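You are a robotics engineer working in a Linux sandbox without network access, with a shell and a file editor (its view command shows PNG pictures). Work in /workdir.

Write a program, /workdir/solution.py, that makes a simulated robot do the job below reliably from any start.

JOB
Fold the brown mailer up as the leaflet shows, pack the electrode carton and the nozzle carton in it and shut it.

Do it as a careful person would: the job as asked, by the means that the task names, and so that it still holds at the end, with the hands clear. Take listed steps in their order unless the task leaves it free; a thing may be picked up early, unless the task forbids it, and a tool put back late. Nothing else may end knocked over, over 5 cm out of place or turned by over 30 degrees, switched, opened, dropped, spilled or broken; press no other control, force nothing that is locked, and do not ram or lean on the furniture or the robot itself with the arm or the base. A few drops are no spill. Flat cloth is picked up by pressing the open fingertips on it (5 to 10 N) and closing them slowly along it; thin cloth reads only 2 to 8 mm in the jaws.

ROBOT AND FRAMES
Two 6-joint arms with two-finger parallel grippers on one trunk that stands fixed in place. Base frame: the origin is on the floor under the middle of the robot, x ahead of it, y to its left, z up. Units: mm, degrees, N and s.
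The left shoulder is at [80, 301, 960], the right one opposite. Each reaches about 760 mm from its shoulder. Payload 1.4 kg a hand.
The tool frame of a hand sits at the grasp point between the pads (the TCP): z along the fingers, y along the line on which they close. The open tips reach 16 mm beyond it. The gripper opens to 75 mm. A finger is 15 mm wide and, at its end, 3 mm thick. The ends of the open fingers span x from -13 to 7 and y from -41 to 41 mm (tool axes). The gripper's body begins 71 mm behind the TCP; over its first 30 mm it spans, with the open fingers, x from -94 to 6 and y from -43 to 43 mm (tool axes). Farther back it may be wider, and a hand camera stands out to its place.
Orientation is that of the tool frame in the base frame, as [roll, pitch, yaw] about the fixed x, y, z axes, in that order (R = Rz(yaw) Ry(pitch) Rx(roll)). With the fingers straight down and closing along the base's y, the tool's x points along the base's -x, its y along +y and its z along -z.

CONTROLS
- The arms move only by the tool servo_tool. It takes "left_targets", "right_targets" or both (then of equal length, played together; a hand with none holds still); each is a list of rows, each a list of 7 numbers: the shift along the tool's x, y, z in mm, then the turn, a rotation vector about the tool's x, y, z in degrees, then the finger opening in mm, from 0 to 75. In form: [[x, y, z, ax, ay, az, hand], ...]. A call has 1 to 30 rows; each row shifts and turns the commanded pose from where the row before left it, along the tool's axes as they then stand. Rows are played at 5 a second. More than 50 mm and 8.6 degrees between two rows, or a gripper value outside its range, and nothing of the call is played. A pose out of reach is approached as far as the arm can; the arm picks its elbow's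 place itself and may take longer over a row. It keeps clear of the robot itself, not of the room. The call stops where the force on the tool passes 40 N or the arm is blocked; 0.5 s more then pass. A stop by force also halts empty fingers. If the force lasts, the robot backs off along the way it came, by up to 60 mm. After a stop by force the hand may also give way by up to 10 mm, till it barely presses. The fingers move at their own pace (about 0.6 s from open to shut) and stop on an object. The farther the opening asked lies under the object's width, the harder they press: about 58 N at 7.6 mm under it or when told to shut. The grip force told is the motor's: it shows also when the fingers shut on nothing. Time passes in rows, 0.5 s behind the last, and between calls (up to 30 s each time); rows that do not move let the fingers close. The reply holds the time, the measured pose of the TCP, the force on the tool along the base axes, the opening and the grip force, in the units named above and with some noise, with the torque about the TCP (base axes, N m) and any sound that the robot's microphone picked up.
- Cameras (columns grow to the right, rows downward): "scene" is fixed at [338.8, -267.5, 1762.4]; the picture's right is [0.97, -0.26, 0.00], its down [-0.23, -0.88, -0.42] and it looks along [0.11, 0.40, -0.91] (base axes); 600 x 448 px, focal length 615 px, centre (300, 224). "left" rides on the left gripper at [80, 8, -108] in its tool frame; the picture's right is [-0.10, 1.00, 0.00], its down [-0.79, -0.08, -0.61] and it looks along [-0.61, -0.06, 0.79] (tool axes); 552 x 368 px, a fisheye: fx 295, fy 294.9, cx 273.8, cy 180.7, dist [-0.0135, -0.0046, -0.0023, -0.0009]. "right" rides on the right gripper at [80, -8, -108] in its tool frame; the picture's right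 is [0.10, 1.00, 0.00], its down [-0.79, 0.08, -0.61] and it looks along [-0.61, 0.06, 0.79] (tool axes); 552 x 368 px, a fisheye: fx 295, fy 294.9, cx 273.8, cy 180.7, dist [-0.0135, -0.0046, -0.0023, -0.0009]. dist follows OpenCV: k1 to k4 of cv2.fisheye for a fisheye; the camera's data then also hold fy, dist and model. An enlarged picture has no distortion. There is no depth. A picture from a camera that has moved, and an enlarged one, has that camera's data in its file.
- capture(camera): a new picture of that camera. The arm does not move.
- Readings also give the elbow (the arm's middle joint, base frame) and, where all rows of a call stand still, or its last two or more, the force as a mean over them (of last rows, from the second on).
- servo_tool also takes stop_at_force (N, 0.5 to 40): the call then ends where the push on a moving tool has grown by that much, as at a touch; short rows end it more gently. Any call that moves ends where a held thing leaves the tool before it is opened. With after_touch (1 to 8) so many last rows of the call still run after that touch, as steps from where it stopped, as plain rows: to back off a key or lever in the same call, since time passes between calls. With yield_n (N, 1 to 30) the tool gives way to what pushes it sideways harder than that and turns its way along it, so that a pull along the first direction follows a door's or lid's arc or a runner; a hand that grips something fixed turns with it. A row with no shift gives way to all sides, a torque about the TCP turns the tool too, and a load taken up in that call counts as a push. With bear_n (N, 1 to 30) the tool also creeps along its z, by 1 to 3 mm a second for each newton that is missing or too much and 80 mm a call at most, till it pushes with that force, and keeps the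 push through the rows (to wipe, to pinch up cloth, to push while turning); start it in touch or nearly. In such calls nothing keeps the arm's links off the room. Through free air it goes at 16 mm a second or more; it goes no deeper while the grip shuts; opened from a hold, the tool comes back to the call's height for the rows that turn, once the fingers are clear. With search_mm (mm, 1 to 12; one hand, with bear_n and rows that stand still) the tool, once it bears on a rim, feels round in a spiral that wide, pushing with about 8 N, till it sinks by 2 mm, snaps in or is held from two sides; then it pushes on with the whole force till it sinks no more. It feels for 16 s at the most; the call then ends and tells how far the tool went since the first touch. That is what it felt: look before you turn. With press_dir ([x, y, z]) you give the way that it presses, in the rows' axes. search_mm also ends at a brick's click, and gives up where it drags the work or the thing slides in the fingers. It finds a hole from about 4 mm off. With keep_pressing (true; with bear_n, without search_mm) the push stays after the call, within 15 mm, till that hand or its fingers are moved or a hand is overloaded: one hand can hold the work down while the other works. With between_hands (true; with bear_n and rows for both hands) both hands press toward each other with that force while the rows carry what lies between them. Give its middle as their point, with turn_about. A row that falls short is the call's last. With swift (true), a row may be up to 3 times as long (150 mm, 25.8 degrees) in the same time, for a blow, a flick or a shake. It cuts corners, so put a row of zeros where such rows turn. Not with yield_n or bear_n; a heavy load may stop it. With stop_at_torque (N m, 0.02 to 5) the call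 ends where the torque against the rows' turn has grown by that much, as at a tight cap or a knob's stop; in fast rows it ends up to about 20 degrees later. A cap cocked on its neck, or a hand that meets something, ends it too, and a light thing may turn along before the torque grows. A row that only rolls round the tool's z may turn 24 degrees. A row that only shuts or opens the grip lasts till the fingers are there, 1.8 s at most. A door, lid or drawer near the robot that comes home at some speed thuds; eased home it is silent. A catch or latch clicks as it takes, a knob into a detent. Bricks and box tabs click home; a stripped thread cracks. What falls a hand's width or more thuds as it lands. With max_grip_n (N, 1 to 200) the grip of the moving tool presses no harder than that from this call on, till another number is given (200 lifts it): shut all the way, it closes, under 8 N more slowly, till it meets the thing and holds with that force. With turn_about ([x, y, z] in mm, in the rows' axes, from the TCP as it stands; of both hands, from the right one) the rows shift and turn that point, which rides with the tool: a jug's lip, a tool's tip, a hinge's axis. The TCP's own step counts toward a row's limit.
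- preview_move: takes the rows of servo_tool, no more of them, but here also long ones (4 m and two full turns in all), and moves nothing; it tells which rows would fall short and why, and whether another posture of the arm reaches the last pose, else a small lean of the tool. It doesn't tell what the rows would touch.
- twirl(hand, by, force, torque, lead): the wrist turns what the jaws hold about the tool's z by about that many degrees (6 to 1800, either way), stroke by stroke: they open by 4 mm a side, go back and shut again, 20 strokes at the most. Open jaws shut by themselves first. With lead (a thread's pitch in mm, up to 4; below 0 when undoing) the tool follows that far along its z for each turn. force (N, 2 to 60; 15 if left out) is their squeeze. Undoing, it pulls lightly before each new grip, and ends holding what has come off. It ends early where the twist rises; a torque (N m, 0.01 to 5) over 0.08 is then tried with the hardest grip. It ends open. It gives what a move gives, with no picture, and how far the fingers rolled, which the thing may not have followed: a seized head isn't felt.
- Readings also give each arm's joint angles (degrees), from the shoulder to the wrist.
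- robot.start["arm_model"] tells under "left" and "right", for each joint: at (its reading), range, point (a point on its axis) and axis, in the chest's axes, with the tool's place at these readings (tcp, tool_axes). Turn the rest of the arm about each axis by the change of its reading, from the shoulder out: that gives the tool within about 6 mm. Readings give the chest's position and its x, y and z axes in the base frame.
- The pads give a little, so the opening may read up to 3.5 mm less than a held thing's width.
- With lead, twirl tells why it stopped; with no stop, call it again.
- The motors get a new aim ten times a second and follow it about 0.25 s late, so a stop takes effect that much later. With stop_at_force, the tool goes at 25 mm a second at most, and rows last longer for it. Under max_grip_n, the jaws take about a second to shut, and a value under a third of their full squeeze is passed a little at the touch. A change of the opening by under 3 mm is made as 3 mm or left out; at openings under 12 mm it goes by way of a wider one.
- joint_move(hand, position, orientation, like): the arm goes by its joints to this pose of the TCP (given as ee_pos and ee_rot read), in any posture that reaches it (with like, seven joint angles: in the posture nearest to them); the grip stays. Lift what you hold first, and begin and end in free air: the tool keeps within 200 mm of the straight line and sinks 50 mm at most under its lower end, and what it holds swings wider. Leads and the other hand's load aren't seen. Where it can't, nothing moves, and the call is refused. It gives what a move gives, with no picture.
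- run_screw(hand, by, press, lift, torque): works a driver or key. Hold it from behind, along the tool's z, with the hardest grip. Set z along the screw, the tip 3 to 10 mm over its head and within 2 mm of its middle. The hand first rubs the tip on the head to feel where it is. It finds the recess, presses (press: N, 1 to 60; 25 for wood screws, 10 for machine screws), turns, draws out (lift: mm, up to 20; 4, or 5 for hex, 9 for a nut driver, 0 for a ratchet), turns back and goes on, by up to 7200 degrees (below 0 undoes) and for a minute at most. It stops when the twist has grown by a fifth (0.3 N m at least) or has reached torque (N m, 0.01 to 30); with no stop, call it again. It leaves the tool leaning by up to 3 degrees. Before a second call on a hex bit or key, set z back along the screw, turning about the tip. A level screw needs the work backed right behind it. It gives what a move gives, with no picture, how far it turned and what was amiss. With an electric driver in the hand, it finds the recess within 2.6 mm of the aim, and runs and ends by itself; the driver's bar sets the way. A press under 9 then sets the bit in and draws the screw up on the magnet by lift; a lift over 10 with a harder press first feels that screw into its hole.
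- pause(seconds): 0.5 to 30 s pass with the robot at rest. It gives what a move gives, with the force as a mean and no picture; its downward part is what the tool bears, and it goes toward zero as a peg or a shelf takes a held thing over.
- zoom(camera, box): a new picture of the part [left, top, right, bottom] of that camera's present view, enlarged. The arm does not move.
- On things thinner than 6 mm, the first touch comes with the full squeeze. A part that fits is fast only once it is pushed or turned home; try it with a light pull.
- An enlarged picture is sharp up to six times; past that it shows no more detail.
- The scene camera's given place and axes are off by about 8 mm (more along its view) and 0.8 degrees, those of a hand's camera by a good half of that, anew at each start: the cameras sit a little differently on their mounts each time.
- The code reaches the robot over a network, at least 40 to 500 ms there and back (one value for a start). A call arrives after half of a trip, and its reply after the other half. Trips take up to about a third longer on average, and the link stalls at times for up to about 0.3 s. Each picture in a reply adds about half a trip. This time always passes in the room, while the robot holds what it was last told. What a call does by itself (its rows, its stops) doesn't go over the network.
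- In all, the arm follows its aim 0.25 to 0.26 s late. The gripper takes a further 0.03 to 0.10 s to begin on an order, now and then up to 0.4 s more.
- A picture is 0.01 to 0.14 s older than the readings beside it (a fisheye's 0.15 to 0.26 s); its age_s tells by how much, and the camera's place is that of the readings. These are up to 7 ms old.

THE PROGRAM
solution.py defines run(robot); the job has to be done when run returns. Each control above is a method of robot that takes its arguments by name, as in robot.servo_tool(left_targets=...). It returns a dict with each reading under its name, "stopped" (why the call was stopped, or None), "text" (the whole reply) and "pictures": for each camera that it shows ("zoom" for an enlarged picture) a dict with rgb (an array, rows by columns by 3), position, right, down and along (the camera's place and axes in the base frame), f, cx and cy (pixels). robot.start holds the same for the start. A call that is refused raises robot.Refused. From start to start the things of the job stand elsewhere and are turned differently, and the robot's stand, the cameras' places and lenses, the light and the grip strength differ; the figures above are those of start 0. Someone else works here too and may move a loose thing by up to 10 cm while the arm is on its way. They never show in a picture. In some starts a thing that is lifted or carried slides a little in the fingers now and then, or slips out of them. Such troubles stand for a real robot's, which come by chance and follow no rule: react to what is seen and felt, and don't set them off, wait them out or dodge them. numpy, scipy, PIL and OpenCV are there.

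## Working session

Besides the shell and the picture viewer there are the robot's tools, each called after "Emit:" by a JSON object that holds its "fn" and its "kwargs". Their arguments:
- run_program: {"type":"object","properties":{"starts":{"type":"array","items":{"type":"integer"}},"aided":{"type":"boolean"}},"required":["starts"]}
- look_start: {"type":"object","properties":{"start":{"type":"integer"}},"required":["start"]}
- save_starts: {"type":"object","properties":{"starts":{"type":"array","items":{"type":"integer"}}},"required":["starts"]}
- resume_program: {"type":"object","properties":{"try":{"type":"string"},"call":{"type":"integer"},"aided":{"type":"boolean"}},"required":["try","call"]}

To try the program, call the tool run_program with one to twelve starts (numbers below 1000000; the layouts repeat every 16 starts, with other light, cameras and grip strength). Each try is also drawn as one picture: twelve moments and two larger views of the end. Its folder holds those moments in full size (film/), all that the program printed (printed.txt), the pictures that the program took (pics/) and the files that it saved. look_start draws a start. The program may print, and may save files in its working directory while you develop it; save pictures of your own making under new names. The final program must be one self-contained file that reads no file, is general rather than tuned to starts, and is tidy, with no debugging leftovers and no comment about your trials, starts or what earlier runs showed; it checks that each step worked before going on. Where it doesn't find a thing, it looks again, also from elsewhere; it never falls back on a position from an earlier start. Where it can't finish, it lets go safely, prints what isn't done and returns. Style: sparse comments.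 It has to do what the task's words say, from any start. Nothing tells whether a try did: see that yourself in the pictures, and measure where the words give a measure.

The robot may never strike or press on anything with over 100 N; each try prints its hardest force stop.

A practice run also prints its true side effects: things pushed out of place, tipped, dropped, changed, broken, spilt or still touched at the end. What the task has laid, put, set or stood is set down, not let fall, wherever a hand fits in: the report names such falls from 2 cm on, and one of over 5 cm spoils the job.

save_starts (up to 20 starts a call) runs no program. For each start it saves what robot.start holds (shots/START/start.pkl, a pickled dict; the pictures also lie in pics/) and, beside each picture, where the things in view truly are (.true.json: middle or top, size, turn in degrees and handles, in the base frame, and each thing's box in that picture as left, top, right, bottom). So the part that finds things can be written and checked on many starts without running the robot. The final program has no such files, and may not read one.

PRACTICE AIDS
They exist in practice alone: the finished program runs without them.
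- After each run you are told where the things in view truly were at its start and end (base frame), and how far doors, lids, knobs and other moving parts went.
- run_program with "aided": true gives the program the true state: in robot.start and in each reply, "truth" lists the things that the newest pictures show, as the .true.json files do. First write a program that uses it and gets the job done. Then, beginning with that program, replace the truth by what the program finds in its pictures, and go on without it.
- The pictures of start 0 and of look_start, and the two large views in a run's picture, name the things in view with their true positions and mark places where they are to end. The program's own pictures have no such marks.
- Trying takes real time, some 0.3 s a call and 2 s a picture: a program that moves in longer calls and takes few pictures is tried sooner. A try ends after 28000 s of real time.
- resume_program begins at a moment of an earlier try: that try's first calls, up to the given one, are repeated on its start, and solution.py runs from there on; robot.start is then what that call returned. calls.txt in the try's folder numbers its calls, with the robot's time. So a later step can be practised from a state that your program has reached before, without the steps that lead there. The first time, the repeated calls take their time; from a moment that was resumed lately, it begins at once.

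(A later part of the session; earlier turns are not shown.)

```bash
cd /workdir; ls; wc -l src/*.py dev/*.py; cat solution.py; cat dev/lab.py
```

```text
dev
geo.py
mont.py
old
pics
rect.py
runs
shots
solution.py
src
start0
v
   49 src/cam.py
  291 src/fold.py
  135 src/kin.py
  204 src/rig.py
  152 src/shapes.py
   32 dev/blank.py
   20 dev/calib0.py
   47 dev/dry.py
   34 dev/feas.py
   55 dev/lab.py
   11 dev/o_ear.py
    9 dev/o_ear2.py
   19 dev/opt.py
   54 dev/t_cal.py
   29 dev/t_cal2.py
 1141 total
import sys; sys.path.insert(0,'/workdir/dev')
from lab import *
def run(robot):
    J=begin(robot,'/workdir/runs/030_start14/poseA.pkl'); rig=J.rig; L,R=HANDS
    J.walls(); rig.park(R); J.sync(); J.save('walls')
    J.carry(L,[planar(365,-20,-45),planar(405,0,-90)]); rig.park(L); J.sync(); J.show('B',L); J.save('poseB')
    for s in (1,-1):
        J.hold_floor(s); J.ear(s,'back'); J.sync(); J.ear(s,'front'); J.sync(); J.show('ears',L)
        if s==1: J.let_go(L,(-30,0,70)); rig.park(L)
    J.save('ears')
    J.side(-1); rig.park(L); J.sync(); J.save('side1')
import sys,pickle,os
sys.path.insert(0,'/workdir/src')
from fold import *
np.set_printoptions(precision=1,suppress=True,linewidth=170)
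def tname(n): return n[13:].replace(' wall top',' top').replace(' wall','').replace('lid wing','wing').replace('tuck flap','tuck').replace('lid tuck','tuck').replace('lid flap','tuck')
def angles(r): return {tname(t['name']):round(t['now'],1) for t in r.get('truth',[]) if 'now' in t}
def truepose(r):
    m=[t for t in r.get('truth',[]) if t['name']=='brown mailer']
    return m[0] if m else None
def ab(k): return k.replace('left ','L').replace('right ','R').replace('front ear','fe').replace('back ear','be')
class Count:
    def __init__(s,robot,n=0): s.r=robot; s.n=n; s.start=robot.start; s.Refused=robot.Refused
    def __getattr__(s,k):
        f=getattr(s.r,k)
        def g(**a): r=f(**a); s.n+=1; return r
        return g
class Lab(Folder):
    seen={}
    def show(s,tag,h,off=TIPS):
        r=s.rig.last; m=truepose(r); a=angles(r)
        ch={ab(k):v for k,v in a.items() if abs(v-s.seen.get(k,0))>.9}; s.seen.update({k:v for k,v in a.items() if ab(k) in ch})
        P='' if m is None else '%d,%d,%d/%d/%d'%(*m['centre'],m['yaw'],m['tilt'])
        extra=[f'{k}={v}' for k,v in r.items() if 'sound' in k or 'heard' in k or 'click' in k]
        print(s.rig.robot.n,tag,s.where(h,off).round().astype(int),(s.rig.force(h)@s.pose[:3,:3]).round().astype(int),'g%.1f/%d'%(s.rig.width(h),s.rig.squeeze(h)),P if P!=s.seen.get('P') else '',' '.join(f'{k}={v}' for k,v in ch.items()),*extra); s.seen['P']=P
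    def zoom(s,w=150):
        from cam import View
        u,v=View(s.scene).project(apply(s.pose,(0,20,40))); s.rig.last['truth']=s.rig.robot.zoom(camera='scene',box=[int(u-w),int(v-w*.75),int(u+w),int(v+w*.75)]).get('truth',[])
    def raise_edge(s,h,n,*a): s.pried=n; Folder.raise_edge(s,h,n,*a)
    def cap(s,h): s.rig.last['truth']=s.rig.robot.capture(camera=h).get('truth',[])
    def sync(s):
        if type(s.rig.robot.r).__name__=='Fake':
            for k in ('front','tuck','left inner','right inner'):
                if k==getattr(s,'pried',None): s.folds[k]=max(s.folds.get(k,0),15)
        s.zoom(); m=truepose(s.rig.last)
        if m:
            ax=[t['axis'] for t in s.rig.last['truth'] if t['name'].endswith('outer wall')]
            yaw=m['yaw']
            if ax: y2=yaw+wrap(np.degrees(np.arctan2(ax[0][1],ax[0][0]))-90-yaw,180); yaw=(yaw+2*y2)/3
            s.pose=planar(*m['centre'][:2],yaw)
        s.folds.update(angles(s.rig.last))
    def save(s,tag):
        pickle.dump(dict(arms=s.rig.arms,pose=s.pose,folds=s.folds,n=s.rig.robot.n,scene=s.scene,seen=s.seen,last={k:v for k,v in s.rig.last.items() if k!='pictures'}),open(tag+'.pkl','wb')); print('SAVED',tag,s.rig.robot.n)
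def begin(robot,state=None,start=14):
    robot=Count(robot,1)
    if state: d=pickle.load(open(state,'rb')); robot.start=d['last']
    J=Lab(Rig(robot))
    if state:
        J.rig.arms=d['arms']; J.pose=d['pose']; J.folds=d['folds']; robot.n=d['n']; J.scene=d['scene']; J.seen=d['seen']
        if type(robot.r).__name__=='Fake': robot.r.place(J)
    else:
        cal=pickle.load(open(f'/workdir/dev/cal{start}.pkl','rb'))
        for h in HANDS: a=J.rig.arms[h]; a.offsets=cal[h]['dq']; a.base=frame(None,(0,0,3 if h=='right' else 1))@cal[h]['base']; a.mount=cal[h]['mount']
        J.scene=pickle.load(open(f'/workdir/shots/{start}/start.pkl','rb'))['pictures']['scene']; J.pose=planar(374,60,-85.6)
    if type(robot.r).__name__=='Fake': robot.r.J=J
    return J
```

```bash
cd /workdir; cat src/fold.py
```

```text
from rig import *
import itertools

X, Y = np.array([1.0, 0, 0]), np.array([0, 1.0, 0])
TIPS = (0.5, 0, TIP)
DRAG_SPOTS = np.array(mirrored([(55, -85), (108, -75), (60, 0), (118, -30), (118, 30), (185, 0), (108, 75), (55, 80),
                                (55, 135), (55, 185)]), float)


def sin(deg):
    return np.sin(np.radians(deg))


def cos(deg):
    return np.cos(np.radians(deg))


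def slanted(toward, lean, camera, tilt=0.0):
    """Tool axes: fingers down, the hand tilted toward its camera's side, then leant toward another."""
    upright = aim(-cos(tilt) * UP - sin(tilt) * unit(camera), unit(camera))
    return rot(unit(np.cross(UP, toward)), lean) @ upright


def heading(azimuth, s=1):
    return np.array([s * cos(azimuth), sin(azimuth), 0])


def stance(azimuth, lean, camera, s=1):
    """Tool axes of a hand that leans toward one azimuth with its camera toward another; s = -1 mirrors them."""
    return slanted(heading(azimuth, s), lean, heading(camera, s))


def spring(length, angle):
    """The moment (N mm) of a crease of this length that is bent this far for the first time."""
    return 1.5 * length * np.radians(0.46 * angle + 3)


class Folder:
    def __init__(self, rig):
        self.rig, self.pose, self.folds = rig, None, {}

    def way(self, axes, point, grip, offset=TIPS, force=None):
        """The point `offset` of the tool at a point in the mailer's frame, exerting a force there."""
        pose = self.pose @ frame(axes, np.asarray(point, float) - axes @ offset)
        return Way(pose, grip, None if force is None else self.pose[:3, :3] @ force, apply(self.pose, point))

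    def where(self, hand, offset=TIPS):
        return apply(inv(self.pose) @ self.rig.pose(hand), offset)

    def refresh(self):
        self.rig.things = mailer_points(self.pose, self.folds)

    def approach(self, hand, way, back=(0, 0, 25)):
        self.refresh()
        self.rig.travel(hand, frame(None, self.pose[:3, :3] @ back) @ way.pose, way.grip)

    def behind(self, name, folds, spot, axes, gap=0.0, push=0.0, grip=0.0):
        """The shut fingertips against a panel's outer face, at a spot in the flat blank's coordinates."""
        panel = panel_frames(np.eye(4), {**self.folds, **folds})[name]
        normal = panel[:3, 2]
        reach = (block(-4.5, 5.5, -3, 3, -1, 0) @ axes.T @ normal).max()
        return self.way(axes, apply(panel, (*spot, 0)) - (reach + gap) * normal, grip, force=push * normal)

    def hold_down(self, hand, spot, axes, press=22, grip=0):
        point = np.array([*spot, CARD + 3 * abs(axes[2, 1])])
        self.approach(hand, self.way(axes, point, grip))
        self.rig.move(hand, [self.way(axes, point + 4 * UP, grip), self.way(axes, point, grip, force=-0.8 * press * UP)], step=10, hold=1)
        self.show('hold', hand)
        asked = 0.8 * press
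        for _ in range(3):
            missing = press - self.rig.force(hand)[2]
            if abs(missing) < 3:
                break
            asked += missing
            self.rig.move(hand, [self.way(axes, point, grip, force=-asked * UP)], hold=2); self.show('hold', hand)
        return asked

    def let_go(self, hand, shift=(0, 0, 30)):
        pose, grip = self.rig.pose(hand), self.rig.arms[hand].grip
        self.rig.move(hand, [Way(frame(None, s) @ pose, grip) for s in (6 * UP, self.pose[:3, :3] @ shift)], step=20)

    def shift(self, hand, start, goal):
        rig = self.rig
        def ways(turn):
            return [Way(p @ frame(rot(UP, turn) @ FINGERS_DOWN, (0, 0, TIP + 5)), 58) for p in (start, goal)]
        pick, place = max(map(ways, (0, 180)), key=lambda w: min(rig.ease({hand: v}) for v in w))
        def up(way, z, grip):
            return Way(frame(None, z * UP) @ way.pose, grip)
        self.refresh()
        rig.travel(hand, up(pick, 40, 0).pose, 62)
        rig.move(hand, [up(pick, 0, 62)], hold=1); self.show('at', hand)
        rig.move(hand, [up(pick, 0, 0)], hold=4, max_grip_n=20); self.show('grip', hand)
        rig.move(hand, [up(pick, 35, 0), up(place, 35, 0), up(place, 1, 0)], step=25, hold=1); self.show('put', hand)
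        rig.move(hand, [up(place, 1, 60)], hold=2, max_grip_n=200)
        rig.move(hand, [up(place, 50, 60)], step=25)

    def slide(self, goal, edge):
        """Both hands bear on the flat blank, far apart, and draw it over the table."""
        rig = self.rig
        path = [between(self.pose, goal, f) for f in np.linspace(0, 1, 9)]

        def ways(spot, axes, poses, height=0.0, press=0.0):
            points = np.array([apply(pose, (*spot, CARD + 1 + height)) for pose in poses])
            steps = np.diff(points, axis=0, prepend=points[:1])
            drag = 0.6 * steps / (np.linalg.norm(steps, axis=1, keepdims=True) + 0.3)
            return [Way(frame(axes, p - axes @ TIPS), 0, press * (d - UP), p) for p, d in zip(points, drag)]

        def choices(hand):
            for spot in DRAG_SPOTS:
                if min(apply(pose, (*spot, 0))[0] for pose in path) > edge + 25:
                    options = [slanted(SIDE[hand] * Y, 10, -X, tilt) for tilt in (-18, -5, 12)]
                    ease, best = max((min(rig.ease({hand: way}) for way in ways(spot, axes, path[::4])), i)
                                     for i, axes in enumerate(options))
                    if ease > 20:
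                        yield [spot, options[best], np.array([apply(pose, (*spot, 0))[1] for pose in path])]

        pairs = [(min((left[2] - right[2]).min(), 170) - 0.2 * abs(np.linalg.norm(left[0] - right[0]) - 230)
                  - 0.15 * np.linalg.norm(left[0] + right[0]), left, right)
                 for left, right in itertools.product(*map(choices, HANDS))]
        score, *pair = max(pairs, key=lambda p: p[0], default=(0, None, None))
        if score < 90:
            return False

        def both(*args):
            return {hand: ways(spot, axes, *args) for hand, (spot, axes, _) in zip(HANDS, pair)}

        print('spots', pair[0][0], pair[1][0], score)
        self.refresh()
        for hand, (way,) in both(path[:1], 25).items():
            rig.travel(hand, way.pose, 0)
        rig.together(both(path[:1], 0, 8), step=9, hold=1); self.show('down', 'left'); self.show('down', 'right')
        for hand, choice in zip(HANDS, pair):
            choice[0] = self.where(hand)[:2]
        rig.together(both(path, 0, 8), step=10, hold=1)
        last = {hand: track[-1] for hand, track in both(path, 0, 8).items()}
        rig.settle(last, (1, 1, 0))
        self.pose = goal; self.show('slid', 'left'); self.show('slid', 'right')
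        rig.together({hand: [Way(frame(None, z * UP) @ rig.pose(hand), 0) for z in (-2, 5, 40)] for hand in HANDS}, step=12)
        self.show('up', 'left')
        return True

    def lift_edge(self, hand, hinge, out, camera, length, top, follow):
        """One pad comes down on the table, bears on a flat flap's edge and takes it up by friction."""
        rig, grip = self.rig, 30
        pad = (0.5, np.sign(slanted(out, 0, camera)[:, 1] @ out) * grip / 2, TIP)

        def at(angle, gap, push, press):
            along = cos(angle) * out + sin(angle) * UP
            return self.way(slanted(out, 16 - follow * angle, camera), np.r_[hinge, 0.5] + (length + gap) * along,
                            grip, pad, -push * along - press * UP)

        self.approach(hand, at(0, 7, 0, 0))
        rig.move(hand, [at(0, 7, 0, -8), at(0, 7, 0, 5)], step=10, hold=1); self.show('down', hand, pad)
        press = 5 + np.clip(5 - rig.force(hand)[2], -6, 6)
        rig.move(hand, [at(0, 7, 0, press), at(0, 0, 11, press)], step=7, hold=1); self.show('edge', hand, pad)
        rig.move(hand, [at(0, 0, 9, press - 4), at(0, 0, 8, press - 8)] + [at(a, 0, 8, -1) for a in top * np.linspace(0.3, 1, 12) ** 2],
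                 step=20, hold=3); self.show('up', hand, pad)
        rig.move(hand, [at(0.8 * top, 0, 4, 0), at(0.55 * top, 0, 0, 0), at(0.5 * top, 12, 0, 0)], step=15); self.show('off', hand, pad)

    def raise_edge(self, hand, name, point, *args):
        for attempt in range(3):
            self.lift_edge(hand, *args)
            self.sync()
            print('edge at', apply(panel_frames(np.eye(4), self.folds)[name], (*point, 0)))
            if apply(panel_frames(np.eye(4), self.folds)[name], (*point, 0))[2] >= 8:
                return
        raise Trouble(f'the {name} does not come up')

    def push_wall(self, hand, name, out, top, lead, meanwhile):
        """Shut fingertips lift a wall from behind, bend it well past upright and keep it there until it sets."""
        rig = self.rig

        def at(angle, gap=0.0, load=1.0):
            axes = slanted(out, np.interp(angle, (25, 40, 90, 140), lead), -X)
            return self.behind(name, {name: angle}, (18, out[1] * 98.5), axes, gap, load * spring(170, angle) / 47)

        rig.move(hand, [at(a) for a in range(32, top, 8)] + [at(top)], step=9, hold=2); self.show('top', hand)
        meanwhile(lambda load: at(top, load=load)); self.show('held', hand)
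        rig.move(hand, [at(a, load=max(0, a - 80) / (top - 80)) for a in range(top, 70, -10)] + [at(70, 6, 0)], step=12); self.show('off', hand)
        self.folds[name] = 81
        self.let_go(hand, 25 * out + 15 * UP)

    def walls(self):
        rig, (left, right) = self.rig, HANDS
        asked = self.hold_down(right, (18, -21), slanted(-Y, 50, -X), 22)
        self.raise_edge(left, 'tuck', (18, 262), (18, 51.5), Y, -X, 210.7, 24, 0.8)

        def under(y, z, lean):
            return self.way(slanted(Y, lean, -X), (18, 51.5 + y, z), 0)

        self.approach(left, under(224, 3, 52), back=(0, 5, 12))
        rig.move(left, [under(224, 3, 52), under(194, 4, 52)], step=12); self.show('in', left)
        rig.move(left, [under(186, 35, 62), under(170, 75, 72), under(143, 110, 74)], step=12); self.show('lift', left)
        rig.move(left, [under(128, 88, 74), under(88, 52, 73)], step=12, hold=1); self.show('half', left)
        rig.move(left, [under(102 * cos(a), 102 * sin(a), 70) for a in range(40, 91, 10)], step=12, hold=3); self.show('arc', left)
        rig.move(left, [under(102 * cos(a), 102 * sin(a), 70) for a in range(80, 39, -10)] + [under(50, 20, 70)], step=16); self.show('deep', left)

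        def straighten_lid(pusher):
            def holder(lean):
                return self.way(slanted(-Y, lean, -X), (18, -21, CARD + 2), 0, force=-asked * UP)
            rig.together({left: [pusher(1.7)], right: [holder(22)]}, turn=4, hold=2); self.zoom(); self.show('lid', left); self.show('lid', right)
            rig.last = rig.robot.pause(seconds=6); self.show('lid', left)
            rig.together({left: [pusher(1)], right: [holder(40)]}); self.show('lid', right)

        self.push_wall(left, 'back', Y, 138, (70, 70, 55, 40), straighten_lid)
        self.let_go(right, (0, -20, 50))
        self.sync()
        axes = slanted(-Y, 54, -X)
        self.approach(right, self.way(slanted(-Y, 16, -X), (25, -125, 30), 0))
        self.hold_down(left, (18, 16), slanted(-Y, 3, -X, 16))
        self.raise_edge(right, 'front', (25, -111), (25, -51.5), -Y, -X, 59.5, 42, 0)
        self.approach(right, self.way(axes, (18, -122, 3), 0), back=(0, -5, 12))
        rig.move(right, [self.way(axes, (18, -122, 3), 0), self.way(axes, (18, -96, 4), 0)], step=9, hold=1); self.show('in', right)
        self.push_wall(right, 'front', -Y, 137, (56, 58, 55, 52), lambda _: rig.robot.pause(seconds=7))
        self.let_go(left, (0, -5, 70))

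    def carry(self, hand, poses):
        """Takes the mailer by its front wall through these poses."""
        rig, angle = self.rig, self.folds['front']
        wall = panel_frames(np.eye(4), self.folds)['front']

        def ease(axes, point):
            held = inv(self.pose) @ self.way(axes, point, 0).pose
            return min(rig.ease({hand: Way(frame(None, 30 * UP) @ pose @ held, 0)}) for pose in [self.pose] + poses)

        axes, point = max(((slanted(-Y, 84 - angle, -X, tilt), apply(wall, (x, -87, CARD / 2)))
                           for tilt in (0, 10, 20) for x in (-25, -45, -62)), key=lambda option: ease(*option))
        print('carry', point, ease(axes, point))
        self.approach(hand, self.way(axes, point, 34), back=-38 * axes[:, 2])
        rig.move(hand, [self.way(axes, point, 34)], hold=1)
        rig.move(hand, [self.way(axes, point, 0)], hold=2, max_grip_n=30); self.show('pinch', hand)
        held = inv(self.pose) @ rig.pose(hand)
        rig.move(hand, [Way(frame(None, 3 * UP) @ pose @ held, 0) for pose in [self.pose] + poses], step=15, turn=5); self.show('carried', hand)
        rig.move(hand, [Way(poses[-1] @ held, 0)], hold=1)
        rig.settle({hand: Way(poses[-1] @ held, 0)}, (1, 1, 0))
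        self.pose = planar(*(rig.pose(hand) @ inv(held))[:2, 3], yaw_of(rig.pose(hand) @ inv(held)))
        rig.move(hand, [Way(self.pose @ held, 30)], hold=2, max_grip_n=200); self.show('set', hand)
        self.let_go(hand, -45 * axes[:, 2])

    def hold_floor(self, s):
        """The hand opposite to the end s bears on the floor."""
        self.hold_down(END[-s], (-38 * s, -5), stance(205, 30, 195, s), 22)

    def ear(self, s, wall):
        rig, hand, name = self.rig, END[s], f'{END[s]} {wall} ear'
        first, last, y = {'back': ((-15, 52, -120), (-40, 52, -135), 80), 'front': ((0, 35, -130), (20, 35, -145), -80)}[wall]

        def at(angle, gap=0.0, load=1.0):
            axes = stance(*(first + np.subtract(last, first) * angle / 135), s)
            return self.behind(name, {name: angle}, (120 * s, y), axes, gap, load * spring(54, angle) / 35)

        begin = max(0, int(self.folds.get(name, 0)))
        self.approach(hand, at(begin, 12, 0), back=(30 * s, 0, 12))
        rig.move(hand, [at(begin, 12, 0)] + [at(a) for a in range(begin, 135, 12)] + [at(135)], step=10, hold=15); self.show('top', hand)
        rig.move(hand, [at(a, load=max(0, a - 75) / 60) for a in range(135, 70, -15)] + [at(65, 8, 0)], step=12); self.show('off', hand)
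        self.folds[name] = 75
        self.let_go(hand, (25 * s, 0, 15))

    def side(self, s):
        """One fingertip lifts the side flap and curls it over the ears while the other keeps its outer wall up."""
        rig, hand, out = self.rig, END[s], s * X
        outer, top, inner = (f'{hand} {name}' for name in ('outer', 'top', 'inner'))
        self.raise_edge(hand, inner, (212 * s, -20), (88.3 * s, -20), out, -Y, 123.4, 32, 0.7)
        first = np.sign(slanted(out, 0, -Y)[:, 1] @ -out)

        def at(rise, curl, spread, tilt, near, far, push):
            panels = panel_frames(np.eye(4), {outer: rise, top: curl / 2, inner: curl / 2})
            a = apply(panels[inner], (s * (154 + far), -12, -1))
            chord = apply(panels[outer], (s * (88.3 + near), -12, -1)) - a
            lean = min(np.interp(rise, (0, 25), (54, 62)), np.degrees(np.arctan2(-chord[2], s * chord[0])) % 360 if curl < 100 else
                       np.degrees(np.arctan2(-chord[2], s * chord[0])))
            grip = spread * np.linalg.norm(chord)
            return self.way(slanted(out, lean, -Y, tilt), a, grip, (3, first * (grip / 2 + 2 * (curl < 60)), TIP - 1), -push * out)

        def through(*keys, n=5):
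            return [at(*(a + (b - a) * (i + 1) / n)) for a, b in zip(np.array(keys), np.array(keys)[1:]) for i in range(n)]

        axes = slanted(out, 54, -Y, 5)
        self.approach(hand, self.way(axes, (222 * s, -12, 3), 0), back=(5 * s, 0, 12))
        rig.move(hand, [self.way(axes, (222 * s, -12, 3), 0), self.way(axes, (195 * s, -12, 4), 0)], step=9); self.show('in', hand)
        keys = [(3, 22, 0, 5, 45, 38, 0), (15, 35, 0, 10, 45, 32, 0), (35, 48, 0, 20, 45, 32, 0.5), (52, 66, 0, 26, 45, 32, 1.2),
                (62, 80, 1, 28, 45, 32, 2), (78, 80, 1, 28, 45, 32, 3), (90, 85, 1, 28, 45, 32, 4), (90, 110, 1, 28, 44, 32, 4),
                (90, 135, 1, 28, 38, 32, 4), (90, 160, 1, 28, 26, 36, 4)]
        for a, b in zip(keys, keys[1:]):
            rig.move(hand, through(a, b, n=4), step=15); self.show(str(b[:2]), hand)
            if b[1] in (85, 160): self.zoom()
        end = self.way(slanted(out, 0, -Y, 28), (85 * s, -12, 22), 0, force=-4 * out)
        rig.move(hand, [Way(end.pose, 18, end.force, end.at)], hold=1); self.show('18', hand)
        rig.move(hand, [end], hold=6, max_grip_n=40); self.show('shut', hand); print(rig.last['text'][-300:]); self.zoom()
        rig.move(hand, [self.way(slanted(out, 0, -Y, 28), (85 * s, -12, 22), 30)], hold=3, max_grip_n=200); self.show('open', hand)
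        self.let_go(hand, (0, -20, 60)); self.show('away', hand)
```

```bash
cd /workdir; cat src/rig.py; cat src/shapes.py
```

```text
from shapes import *

STIFFNESS = np.array([240, 240, 240, 22, 20, 15.0])
SWEEP = np.array([7, 7, 6, 4, 3.5, 1.8])
OTHER = {'left': 'right', 'right': 'left'}
FINGERS_DOWN = np.diag([-1, 1, -1.0])
PARK = {hand: frame(FINGERS_DOWN, (270, 440 * s, 970)) for hand, s in SIDE.items()}


class Trouble(Exception):
    pass


class Way:
    """A pose of the tool, its opening, and the force that it is to exert at a point."""

    def __init__(self, pose, grip, force=None, at=None):
        self.pose, self.grip, self.force = pose, float(np.clip(grip, 0, 75)), force
        self.at = pose[:3, 3] if at is None else at


class Arm:
    """Maps between an arm's readings and where it truly is."""

    def __init__(self, hand, start):
        self.hand = hand
        self.offsets, self.base, self.mount = np.zeros(6), np.eye(4), np.eye(4)
        self.command, self.grip = read_pose(start, hand), float(start[hand + '_grip_width'])

    def true(self, reading):
        return self.base @ fk(self.hand, ik(self.hand, reading)[0] + self.offsets)

    def joints_for(self, way):
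        q = ik(self.hand, inv(self.base) @ way.pose)[0]
        if way.force is not None:
            q = q + np.degrees(jacobian(self.hand, q, way.at)[:3].T @ way.force / STIFFNESS)
        return q - self.offsets

    def margin(self, way):
        return min(ik(self.hand, inv(self.base) @ way.pose)[1] + 2, joint_margin(self.joints_for(way)))


class Rig:
    def __init__(self, robot):
        self.robot, self.last = robot, robot.start
        self.arms = {hand: Arm(hand, robot.start) for hand in HANDS}
        self.things = np.zeros((0, 3))
        self.sounds, self.offs = [], []
        self.random = np.random.default_rng(0)

    def pose(self, hand):
        return self.arms[hand].true(read_pose(self.last, hand))

    def width(self, hand):
        return self.last[hand + '_grip_width']

    def squeeze(self, hand):
        return self.last[hand + '_grasp_force']

    def force(self, hand):
        return np.array(self.last.get(hand + '_mean force', self.last[hand + '_ft_force']), float)

    def resync(self, hand):
        """The command is the measured pose plus the joints' deflection under the measured load."""
        reading = read_pose(self.last, hand)
        q = ik(hand, reading)[0]
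        load = np.r_[self.last[hand + '_ft_force'], self.last[hand + '_wrist_torque']] * bool(self.last['stopped'])
        self.arms[hand].command = fk(hand, q - np.degrees(jacobian(hand, q, reading[:3, 3]).T @ load / STIFFNESS))

    def play(self, tracks, **options):
        """tracks: for each hand one (commanded pose, opening) a row. Tells whether all were played."""
        for first in range(0, len(next(iter(tracks.values()))), 30):
            rows = {}
            for hand, track in tracks.items():
                arm, rows[hand + '_targets'] = self.arms[hand], []
                for pose, grip in track[first:first + 30]:
                    rows[hand + '_targets'].append([*untwist(inv(arm.command) @ pose).round(4).tolist(), grip])
                    arm.command, arm.grip = pose, grip
            self.last = self.robot.servo_tool(**rows, **options)
            self.sounds += [key + str(value) for key, value in self.last.items() if 'click' in key + str(value)[:200]]
            if self.last['stopped'] or 'out of reach' in self.last['text']:
                log('INTERRUPTED', self.last['stopped'], [(k, v) for k, v in self.last.items() if 'reach' in k])
                for hand in HANDS:
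                    if self.last['stopped'] or f'{hand} hand out of reach' in self.last['text']:
                        self.resync(hand)
                return False
        return True

    def together(self, ways, step=12.0, turn=6.0, hold=0, **options):
        """Straight moves through the ways given for one hand or, in step, for both."""
        tracks = {hand: [(self.arms[hand].command, 0)] for hand in ways}
        for stage in zip(*ways.values()):
            goals = {}
            for hand, way in zip(ways, stage):
                if self.arms[hand].margin(way) < 0.5:
                    raise Trouble(f'the {hand} hand cannot reach {way.pose[:3, 3].round()}')
                goals[hand] = (tracks[hand][-1][0], fk(hand, self.arms[hand].joints_for(way)), way.grip)
            moves = np.array([untwist(inv(a) @ b) for a, b, _ in goals.values()]).reshape(-1, 2, 3)
            n = int((np.linalg.norm(moves, axis=2) / (step, turn)).max()) + 1
            for hand, (a, b, grip) in goals.items():
                tracks[hand] += [(between(a, b, (i + 1) / n), grip) for i in range(n)]
        return self.play({hand: track[1:] + track[-1:] * hold for hand, track in tracks.items()}, **options)

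    def move(self, hand, ways, **options):
        return self.together({hand: ways}, **options)

    def settle(self, ways, axes=(1, 1, 1), within=2.0, tries=3):
        """Makes up for the joints' friction until the hands' working points are where these ways put them."""
        extra = {hand: np.zeros(3) for hand in ways}
        for _ in range(tries):
            errors = {hand: (way.at - apply(self.pose(hand) @ inv(way.pose), way.at)) * axes for hand, way in ways.items()}
            if max(map(np.linalg.norm, errors.values())) < within:
                break
            for hand in ways:
                extra[hand] += np.clip(0.8 * errors[hand], -10, 10)
            self.together({hand: [Way(frame(None, extra[hand]) @ way.pose, way.grip, way.force, way.at + extra[hand])]
                           for hand, way in ways.items()}, hold=1)
        return extra

    def ease(self, ways):
        """How far a pose of both hands is from the joints' limits, the shelf and the other arm."""
        q = {hand: ik(hand, way.pose)[0] for hand, way in ways.items()}
        apart = arm_gap('left', q['left'], 75, arm_points('right', q['right'], 75)) if len(q) > 1 else np.inf
        return min(apart, *(min(self.arms[hand].margin(way) * 2, arm_gap(hand, q[hand], 75, SHELF)) for hand, way in ways.items()))

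    def obstacles(self, hand):
        other = OTHER[hand]
        q = ik(other, self.pose(other))[0]
        return np.concatenate([self.things, SHELF, arm_points(other, q, self.width(other))])

    def clearance(self, hand, q, grip, points):
        return min(arm_gap(hand, q, grip, points), height_over_table(hand, q, grip))

    def route(self, hand, start, goal, grip, room=16.0):
        """Joint angles to pass on a free way, or None. Near its ends the way may be as tight as they are."""
        points = self.obstacles(hand)
        probes = hand_corners(hand, grip)[::5]
        ends = [(apply(fk(hand, q), probes), self.clearance(hand, q, grip, points) - 2) for q in (start, goal)]

        def clear(q):
            at = apply(fk(hand, q), probes)
            need = min(room, *(gap + 0.12 * np.linalg.norm(at - end, axis=1).max() for end, gap in ends))
            return self.clearance(hand, q, grip, points) >= need

        def free(a, b):
            n = int(abs(b - a) @ SWEEP / 20) + 2
            return all(clear(a + (b - a) * f) for f in sorted(np.arange(1, n + 1) / n, key=lambda f: (f * 2.618) % 1))

        def nearest(tree, q):
            return min(tree, key=lambda path: abs(path[-1] - q) @ SWEEP)

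        trees = [[[start]], [[goal]]]
        path = [start, goal] if free(start, goal) else None
        for attempt in range(0 if path else 700):
            grown, other = trees[attempt % 2], trees[1 - attempt % 2]
            branch = grown[-self.random.integers(1, min(len(grown), 12) + 1)] if attempt % 3 else grown[0]
            pose = fk(hand, branch[-1])
            shift = self.random.normal(25 * UP - 25 * pose[:3, 2], 35) * self.random.uniform(0.4, 1.8)
            aimed = between(pose, fk(hand, other[0][0]), self.random.uniform(0, 0.5) ** 2)
            q, margin = ik(hand, frame(None, shift) @ aimed @ twist(np.r_[0, 0, 0, self.random.normal(0, 7, 3)]))
            if margin > 3 and free(branch[-1], q):
                grown.append(branch + [q])
                link = nearest(other, q)
                if free(q, link[-1]):
                    path = (grown[-1] + link[::-1])[::1 - 2 * (attempt % 2)]
                    break
        if path is None:
            return None
        stations = [0]
        while stations[-1] < len(path) - 1:
            i = stations[-1]
            stations.append(next(k for k in range(len(path) - 1, i, -1) if k == i + 1 or free(path[i], path[k])))
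        return [path[i] for i in stations[1:]]

    def travel(self, hand, pose, grip=None, hold=1):
        arm = self.arms[hand]
        way = Way(pose, arm.grip if grip is None else grip)
        if arm.margin(way) < 0.5:
            raise Trouble(f'the {hand} hand cannot reach {pose[:3, 3].round()}')
        start, goal = ik(hand, self.pose(hand))[0], ik(hand, pose)[0]
        stations = self.route(hand, start, goal, max(way.grip, min(arm.grip, self.width(hand))))
        if stations is None:
            raise Trouble(f'the {hand} hand has no free way to {pose[:3, 3].round()}')
        q, track = ik(hand, arm.command)[0], []
        for station in stations:
            target = arm.joints_for(Way(fk(hand, station), 0))
            for n in range(1, 80):
                poses = [fk(hand, q + (target - q) * i / n) for i in range(n + 1)]
                steps = np.array([untwist(inv(a) @ b) for a, b in zip(poses, poses[1:])])
                if (np.linalg.norm(steps.reshape(-1, 2, 3), axis=2) < (42, 8.3)).all():
                    break
            track += [(p, way.grip) for p in poses[1:]]
            q = target
        if not self.play({hand: track + track[-1:] * hold}):
            raise Trouble(f'the {hand} hand was stopped on its way')
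        reading = read_pose(self.last, hand)
        self.offs.append((hand, ik(hand, arm.command)[0], ik(hand, reading)[0], ik(hand, track[max(-3, -len(track))][0])[0], reading[:3, 3] - arm.command[:3, 3]))
        if np.linalg.norm(reading[:3, 3] - arm.command[:3, 3]) > 12:
            log('DRIFT', hand, reading[:3, 3] - arm.command[:3, 3])
            arm.command = reading

    def park(self, hand):
        if np.linalg.norm(self.pose(hand)[:3, 3] - PARK[hand][:3, 3]) > 20:
            self.travel(hand, PARK[hand])
from kin import *
import cv2
from scipy.spatial import ConvexHull

# The blank's frame: origin under the middle of its floor, x along the long side, y toward the lid.
CARD = 3.0
EAR = [(85, 55.2), (129, 55.2), (132.7, 59), (132.7, 93), (108, 107.4), (85, 109.3)]
WING = [(76.8, 113.5), (86, 115), (95, 119), (104, 125.5), (113, 135.5), (121, 146), (127.7, 156.5),
        (127.7, 187), (76.8, 204.7)]
INNER = [(154, -49), (211.7, -46), (211.7, -10), (214.7, -8), (214.7, 8), (211.7, 10), (211.7, 46), (154, 49)]
END = {1: 'right', -1: 'left'}


def mirrored(half):
    return half + [(-x, y) for x, y in half[::-1]]


def make_panels():
    """name: (parent, a point of its crease, the crease's axis, outline in the flat blank), parents first."""
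    panels = {
        'floor': (None, None, None, mirrored([(88.3, -51.5), (88.3, 51.5)])),
        'front': ('floor', (0, -51.5), (-1, 0),
                  mirrored([(3, -100.7), (8.5, -104.5), (11, -111), (85, -111), (85, -51.5)])),
        'back': ('floor', (0, 51.5), (1, 0), mirrored([(85, 51.5), (85, 109.8)])),
        'lid': ('back', (0, 109.8), (1, 0), mirrored([(76.8, 109.8), (76.8, 210)])),
        'tuck': ('lid', (0, 210), (1, 0),
                 mirrored([(73, 210), (73, 241), (71.4, 249), (66.8, 256), (60, 260.6), (52, 262.2)])),
    }
    for s, end in END.items():
        for name, parent, x, outline in (
                ('front ear', 'front', 85, [(x, -y) for x, y in EAR[::-1]]),
                ('back ear', 'back', 85, EAR),
                ('wing', 'lid', 76.8, WING),
                ('outer', 'floor', 88.3, [(88.3, -53.3), (147.3, -53.3), (147.3, 53.3), (88.3, 53.3)]),
                ('top', end + ' outer', 147.3, [(147.3, -49.3), (154, -49), (154, 49), (147.3, 49.3)]),
                ('inner', end + ' top', 154, INNER)):
            panels[f'{end} {name}'] = (parent, (s * x, 0), (0, -s), [(s * a, b) for a, b in outline][::s])
    return {k: (p, c, a, np.array(o, float)) for k, (p, c, a, o) in panels.items()}


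PANELS = make_panels()


def panel_frames(pose, folds):
    """Where each panel's flat-blank coordinates lie once the creases are folded by these angles."""
    out = {}
    for name, (parent, crease, axis, _) in PANELS.items():
        out[name] = pose if parent is None else out[parent] @ about((*crease, CARD / 2), (*axis, 0), folds.get(name, 0))
    return out


def level(points, z):
    return np.column_stack([points, np.full(len(points), float(z))])


def fill(outline, step):
    """Points on and inside a polygon."""
    rim = [a + (b - a) * f for a, b in zip(outline, np.roll(outline, -1, 0))
           for f in np.arange(0, 1, 1 / np.ceil(np.linalg.norm(b - a) / step))]
    lo, hi = outline.min(0), outline.max(0)
    grid = np.mgrid[lo[0]:hi[0]:step, lo[1]:hi[1]:step].reshape(2, -1).T
    contour = outline.astype(np.float32)
    return np.array(rim + [p for p in grid if cv2.pointPolygonTest(contour, tuple(p), True) > step / 3])


PANEL_POINTS = {name: level(fill(p[3], 7.0), CARD / 2) for name, p in PANELS.items()}


def mailer_points(pose, folds):
    return np.concatenate([apply(t, PANEL_POINTS[name]) for name, t in panel_frames(pose, folds).items()])


def block(x0, x1, y0, y1, z0, z1):
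    return np.array([(x, y, z) for x in (x0, x1) for y in (y0, y1) for z in (z0, z1)], float)


def faces(corners):
    return np.unique(ConvexHull(corners).equations.round(5), axis=0)


def shell(x0, x1, y0, y1, z0, z1, step):
    """Points on the faces of a block."""
    axes = [np.linspace(a, b, int((b - a) / step) + 2) for a, b in ((x0, x1), (y0, y1), (z0, z1))]
    p = np.stack(np.meshgrid(*axes), -1).reshape(-1, 3)
    return p[((p == (x0, y0, z0)) | (p == (x1, y1, z1))).any(1)]


TIP = 16.0
FINGER_RINGS = [block(x, 6.5, 0, thick, z, z) for z, x, thick in
                ((TIP, -5.5, 3), (-7, -28, 6), (-29, -53, 14), (-54, -94, 24), (-71, -94, 24))]
FINGER = [np.concatenate(pair) for pair in zip(FINGER_RINGS, FINGER_RINGS[1:])]
BODY = {hand: [block(-94, 6, -43, 43, -95, -71), block(-94, -74, -15, 15, -125, -95),
               block(-20, 80, 8 * s - 5, 8 * s + 5, -127, -117), block(70, 101, 8 * s - 15, 8 * s + 15, -137, -100)]
        for hand, s in SIDE.items()}
FINGER_FACES = [faces(part) for part in FINGER]
BODY_FACES = {hand: [faces(part) for part in parts] for hand, parts in BODY.items()}
SHELF = shell(60, 160, -410, 410, 830, 893, 20)


def links(hand, q):
    """The tool's pose and the arm behind the gripper as capsules (end, end, radius)."""
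    tool, p, a = fk(hand, q, True)
    wrist = apply(tool, (-44, 0, -166.3))
    ahead = a[4] * SIDE[hand]
    knee = p[2] + 50 * unit(np.cross(p[3] - p[2], a[2]))
    return tool, [(apply(tool, (-44, 0, -115)), wrist, 31), (wrist, wrist + 70 * ahead, 34),
                  (p[3] - 15 * a[3], p[3] + 15 * a[3], 38), (p[3], wrist + 55 * ahead, 25), (knee, p[3], 38),
                  (p[2] - 20 * a[2], p[2] + 20 * a[2], 52)]


def finger_gap(tool, grip, points):
    local = (points - tool[:3, 3]) @ tool[:3, :3]
    local[:, 1] = abs(local[:, 1]) - grip / 2
    return np.min([(local @ f[:, :3].T + f[:, 3]).max(1) for f in FINGER_FACES], 0)


def arm_gap(hand, q, grip, points):
    """The least distance between an arm and some points, below zero where they lie inside it."""
    tool, capsules = links(hand, q)
    gap = np.inf
    for a, b, radius in capsules:
        along = np.clip((points - a) @ (b - a) / ((b - a) @ (b - a)), 0, 1)
        gap = min(gap, np.linalg.norm(points - a - along[:, None] * (b - a), axis=1).min() - radius)
    local = (points - tool[:3, 3]) @ tool[:3, :3]
    near = (abs(local - (0, 0, -60)) < (150, 110, 130)).all(1)
    if near.any():
        gap = min(gap, finger_gap(tool, grip, points[near]).min(),
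                  *((local[near] @ f[:, :3].T + f[:, 3]).max(1).min() for f in BODY_FACES[hand]))
    return min(gap, 50.0)


def hand_corners(hand, grip):
    finger = np.concatenate(FINGER_RINGS)[::2] + (0, grip / 2, 0)
    return np.concatenate([finger, finger * (1, -1, 1)] + BODY[hand])


def height_over_table(hand, q, grip):
    tool, capsules = links(hand, q)
    return min(apply(tool, hand_corners(hand, grip))[:, 2].min(), *(min(a[2], b[2]) - r for a, b, r in capsules)) - TABLE


BALL = np.array([unit(v) for v in np.mgrid[-1:2, -1:2, -1:2].reshape(3, -1).T if v.any()])


def arm_points(hand, q, grip):
    """Points that outline an arm."""
    tool, capsules = links(hand, q)
    corners = hand_corners(hand, grip)
    halfway = [(corners[:-k] + corners[k:]) / 2 for k in (1, 2, 4)]
    balls = [a + (b - a) * f + r * BALL for a, b, r in capsules
             for f in np.linspace(0, 1, int(np.linalg.norm(b - a) / 35) + 2)]
    return np.concatenate([apply(tool, np.concatenate([corners] + halfway))] + balls)
```

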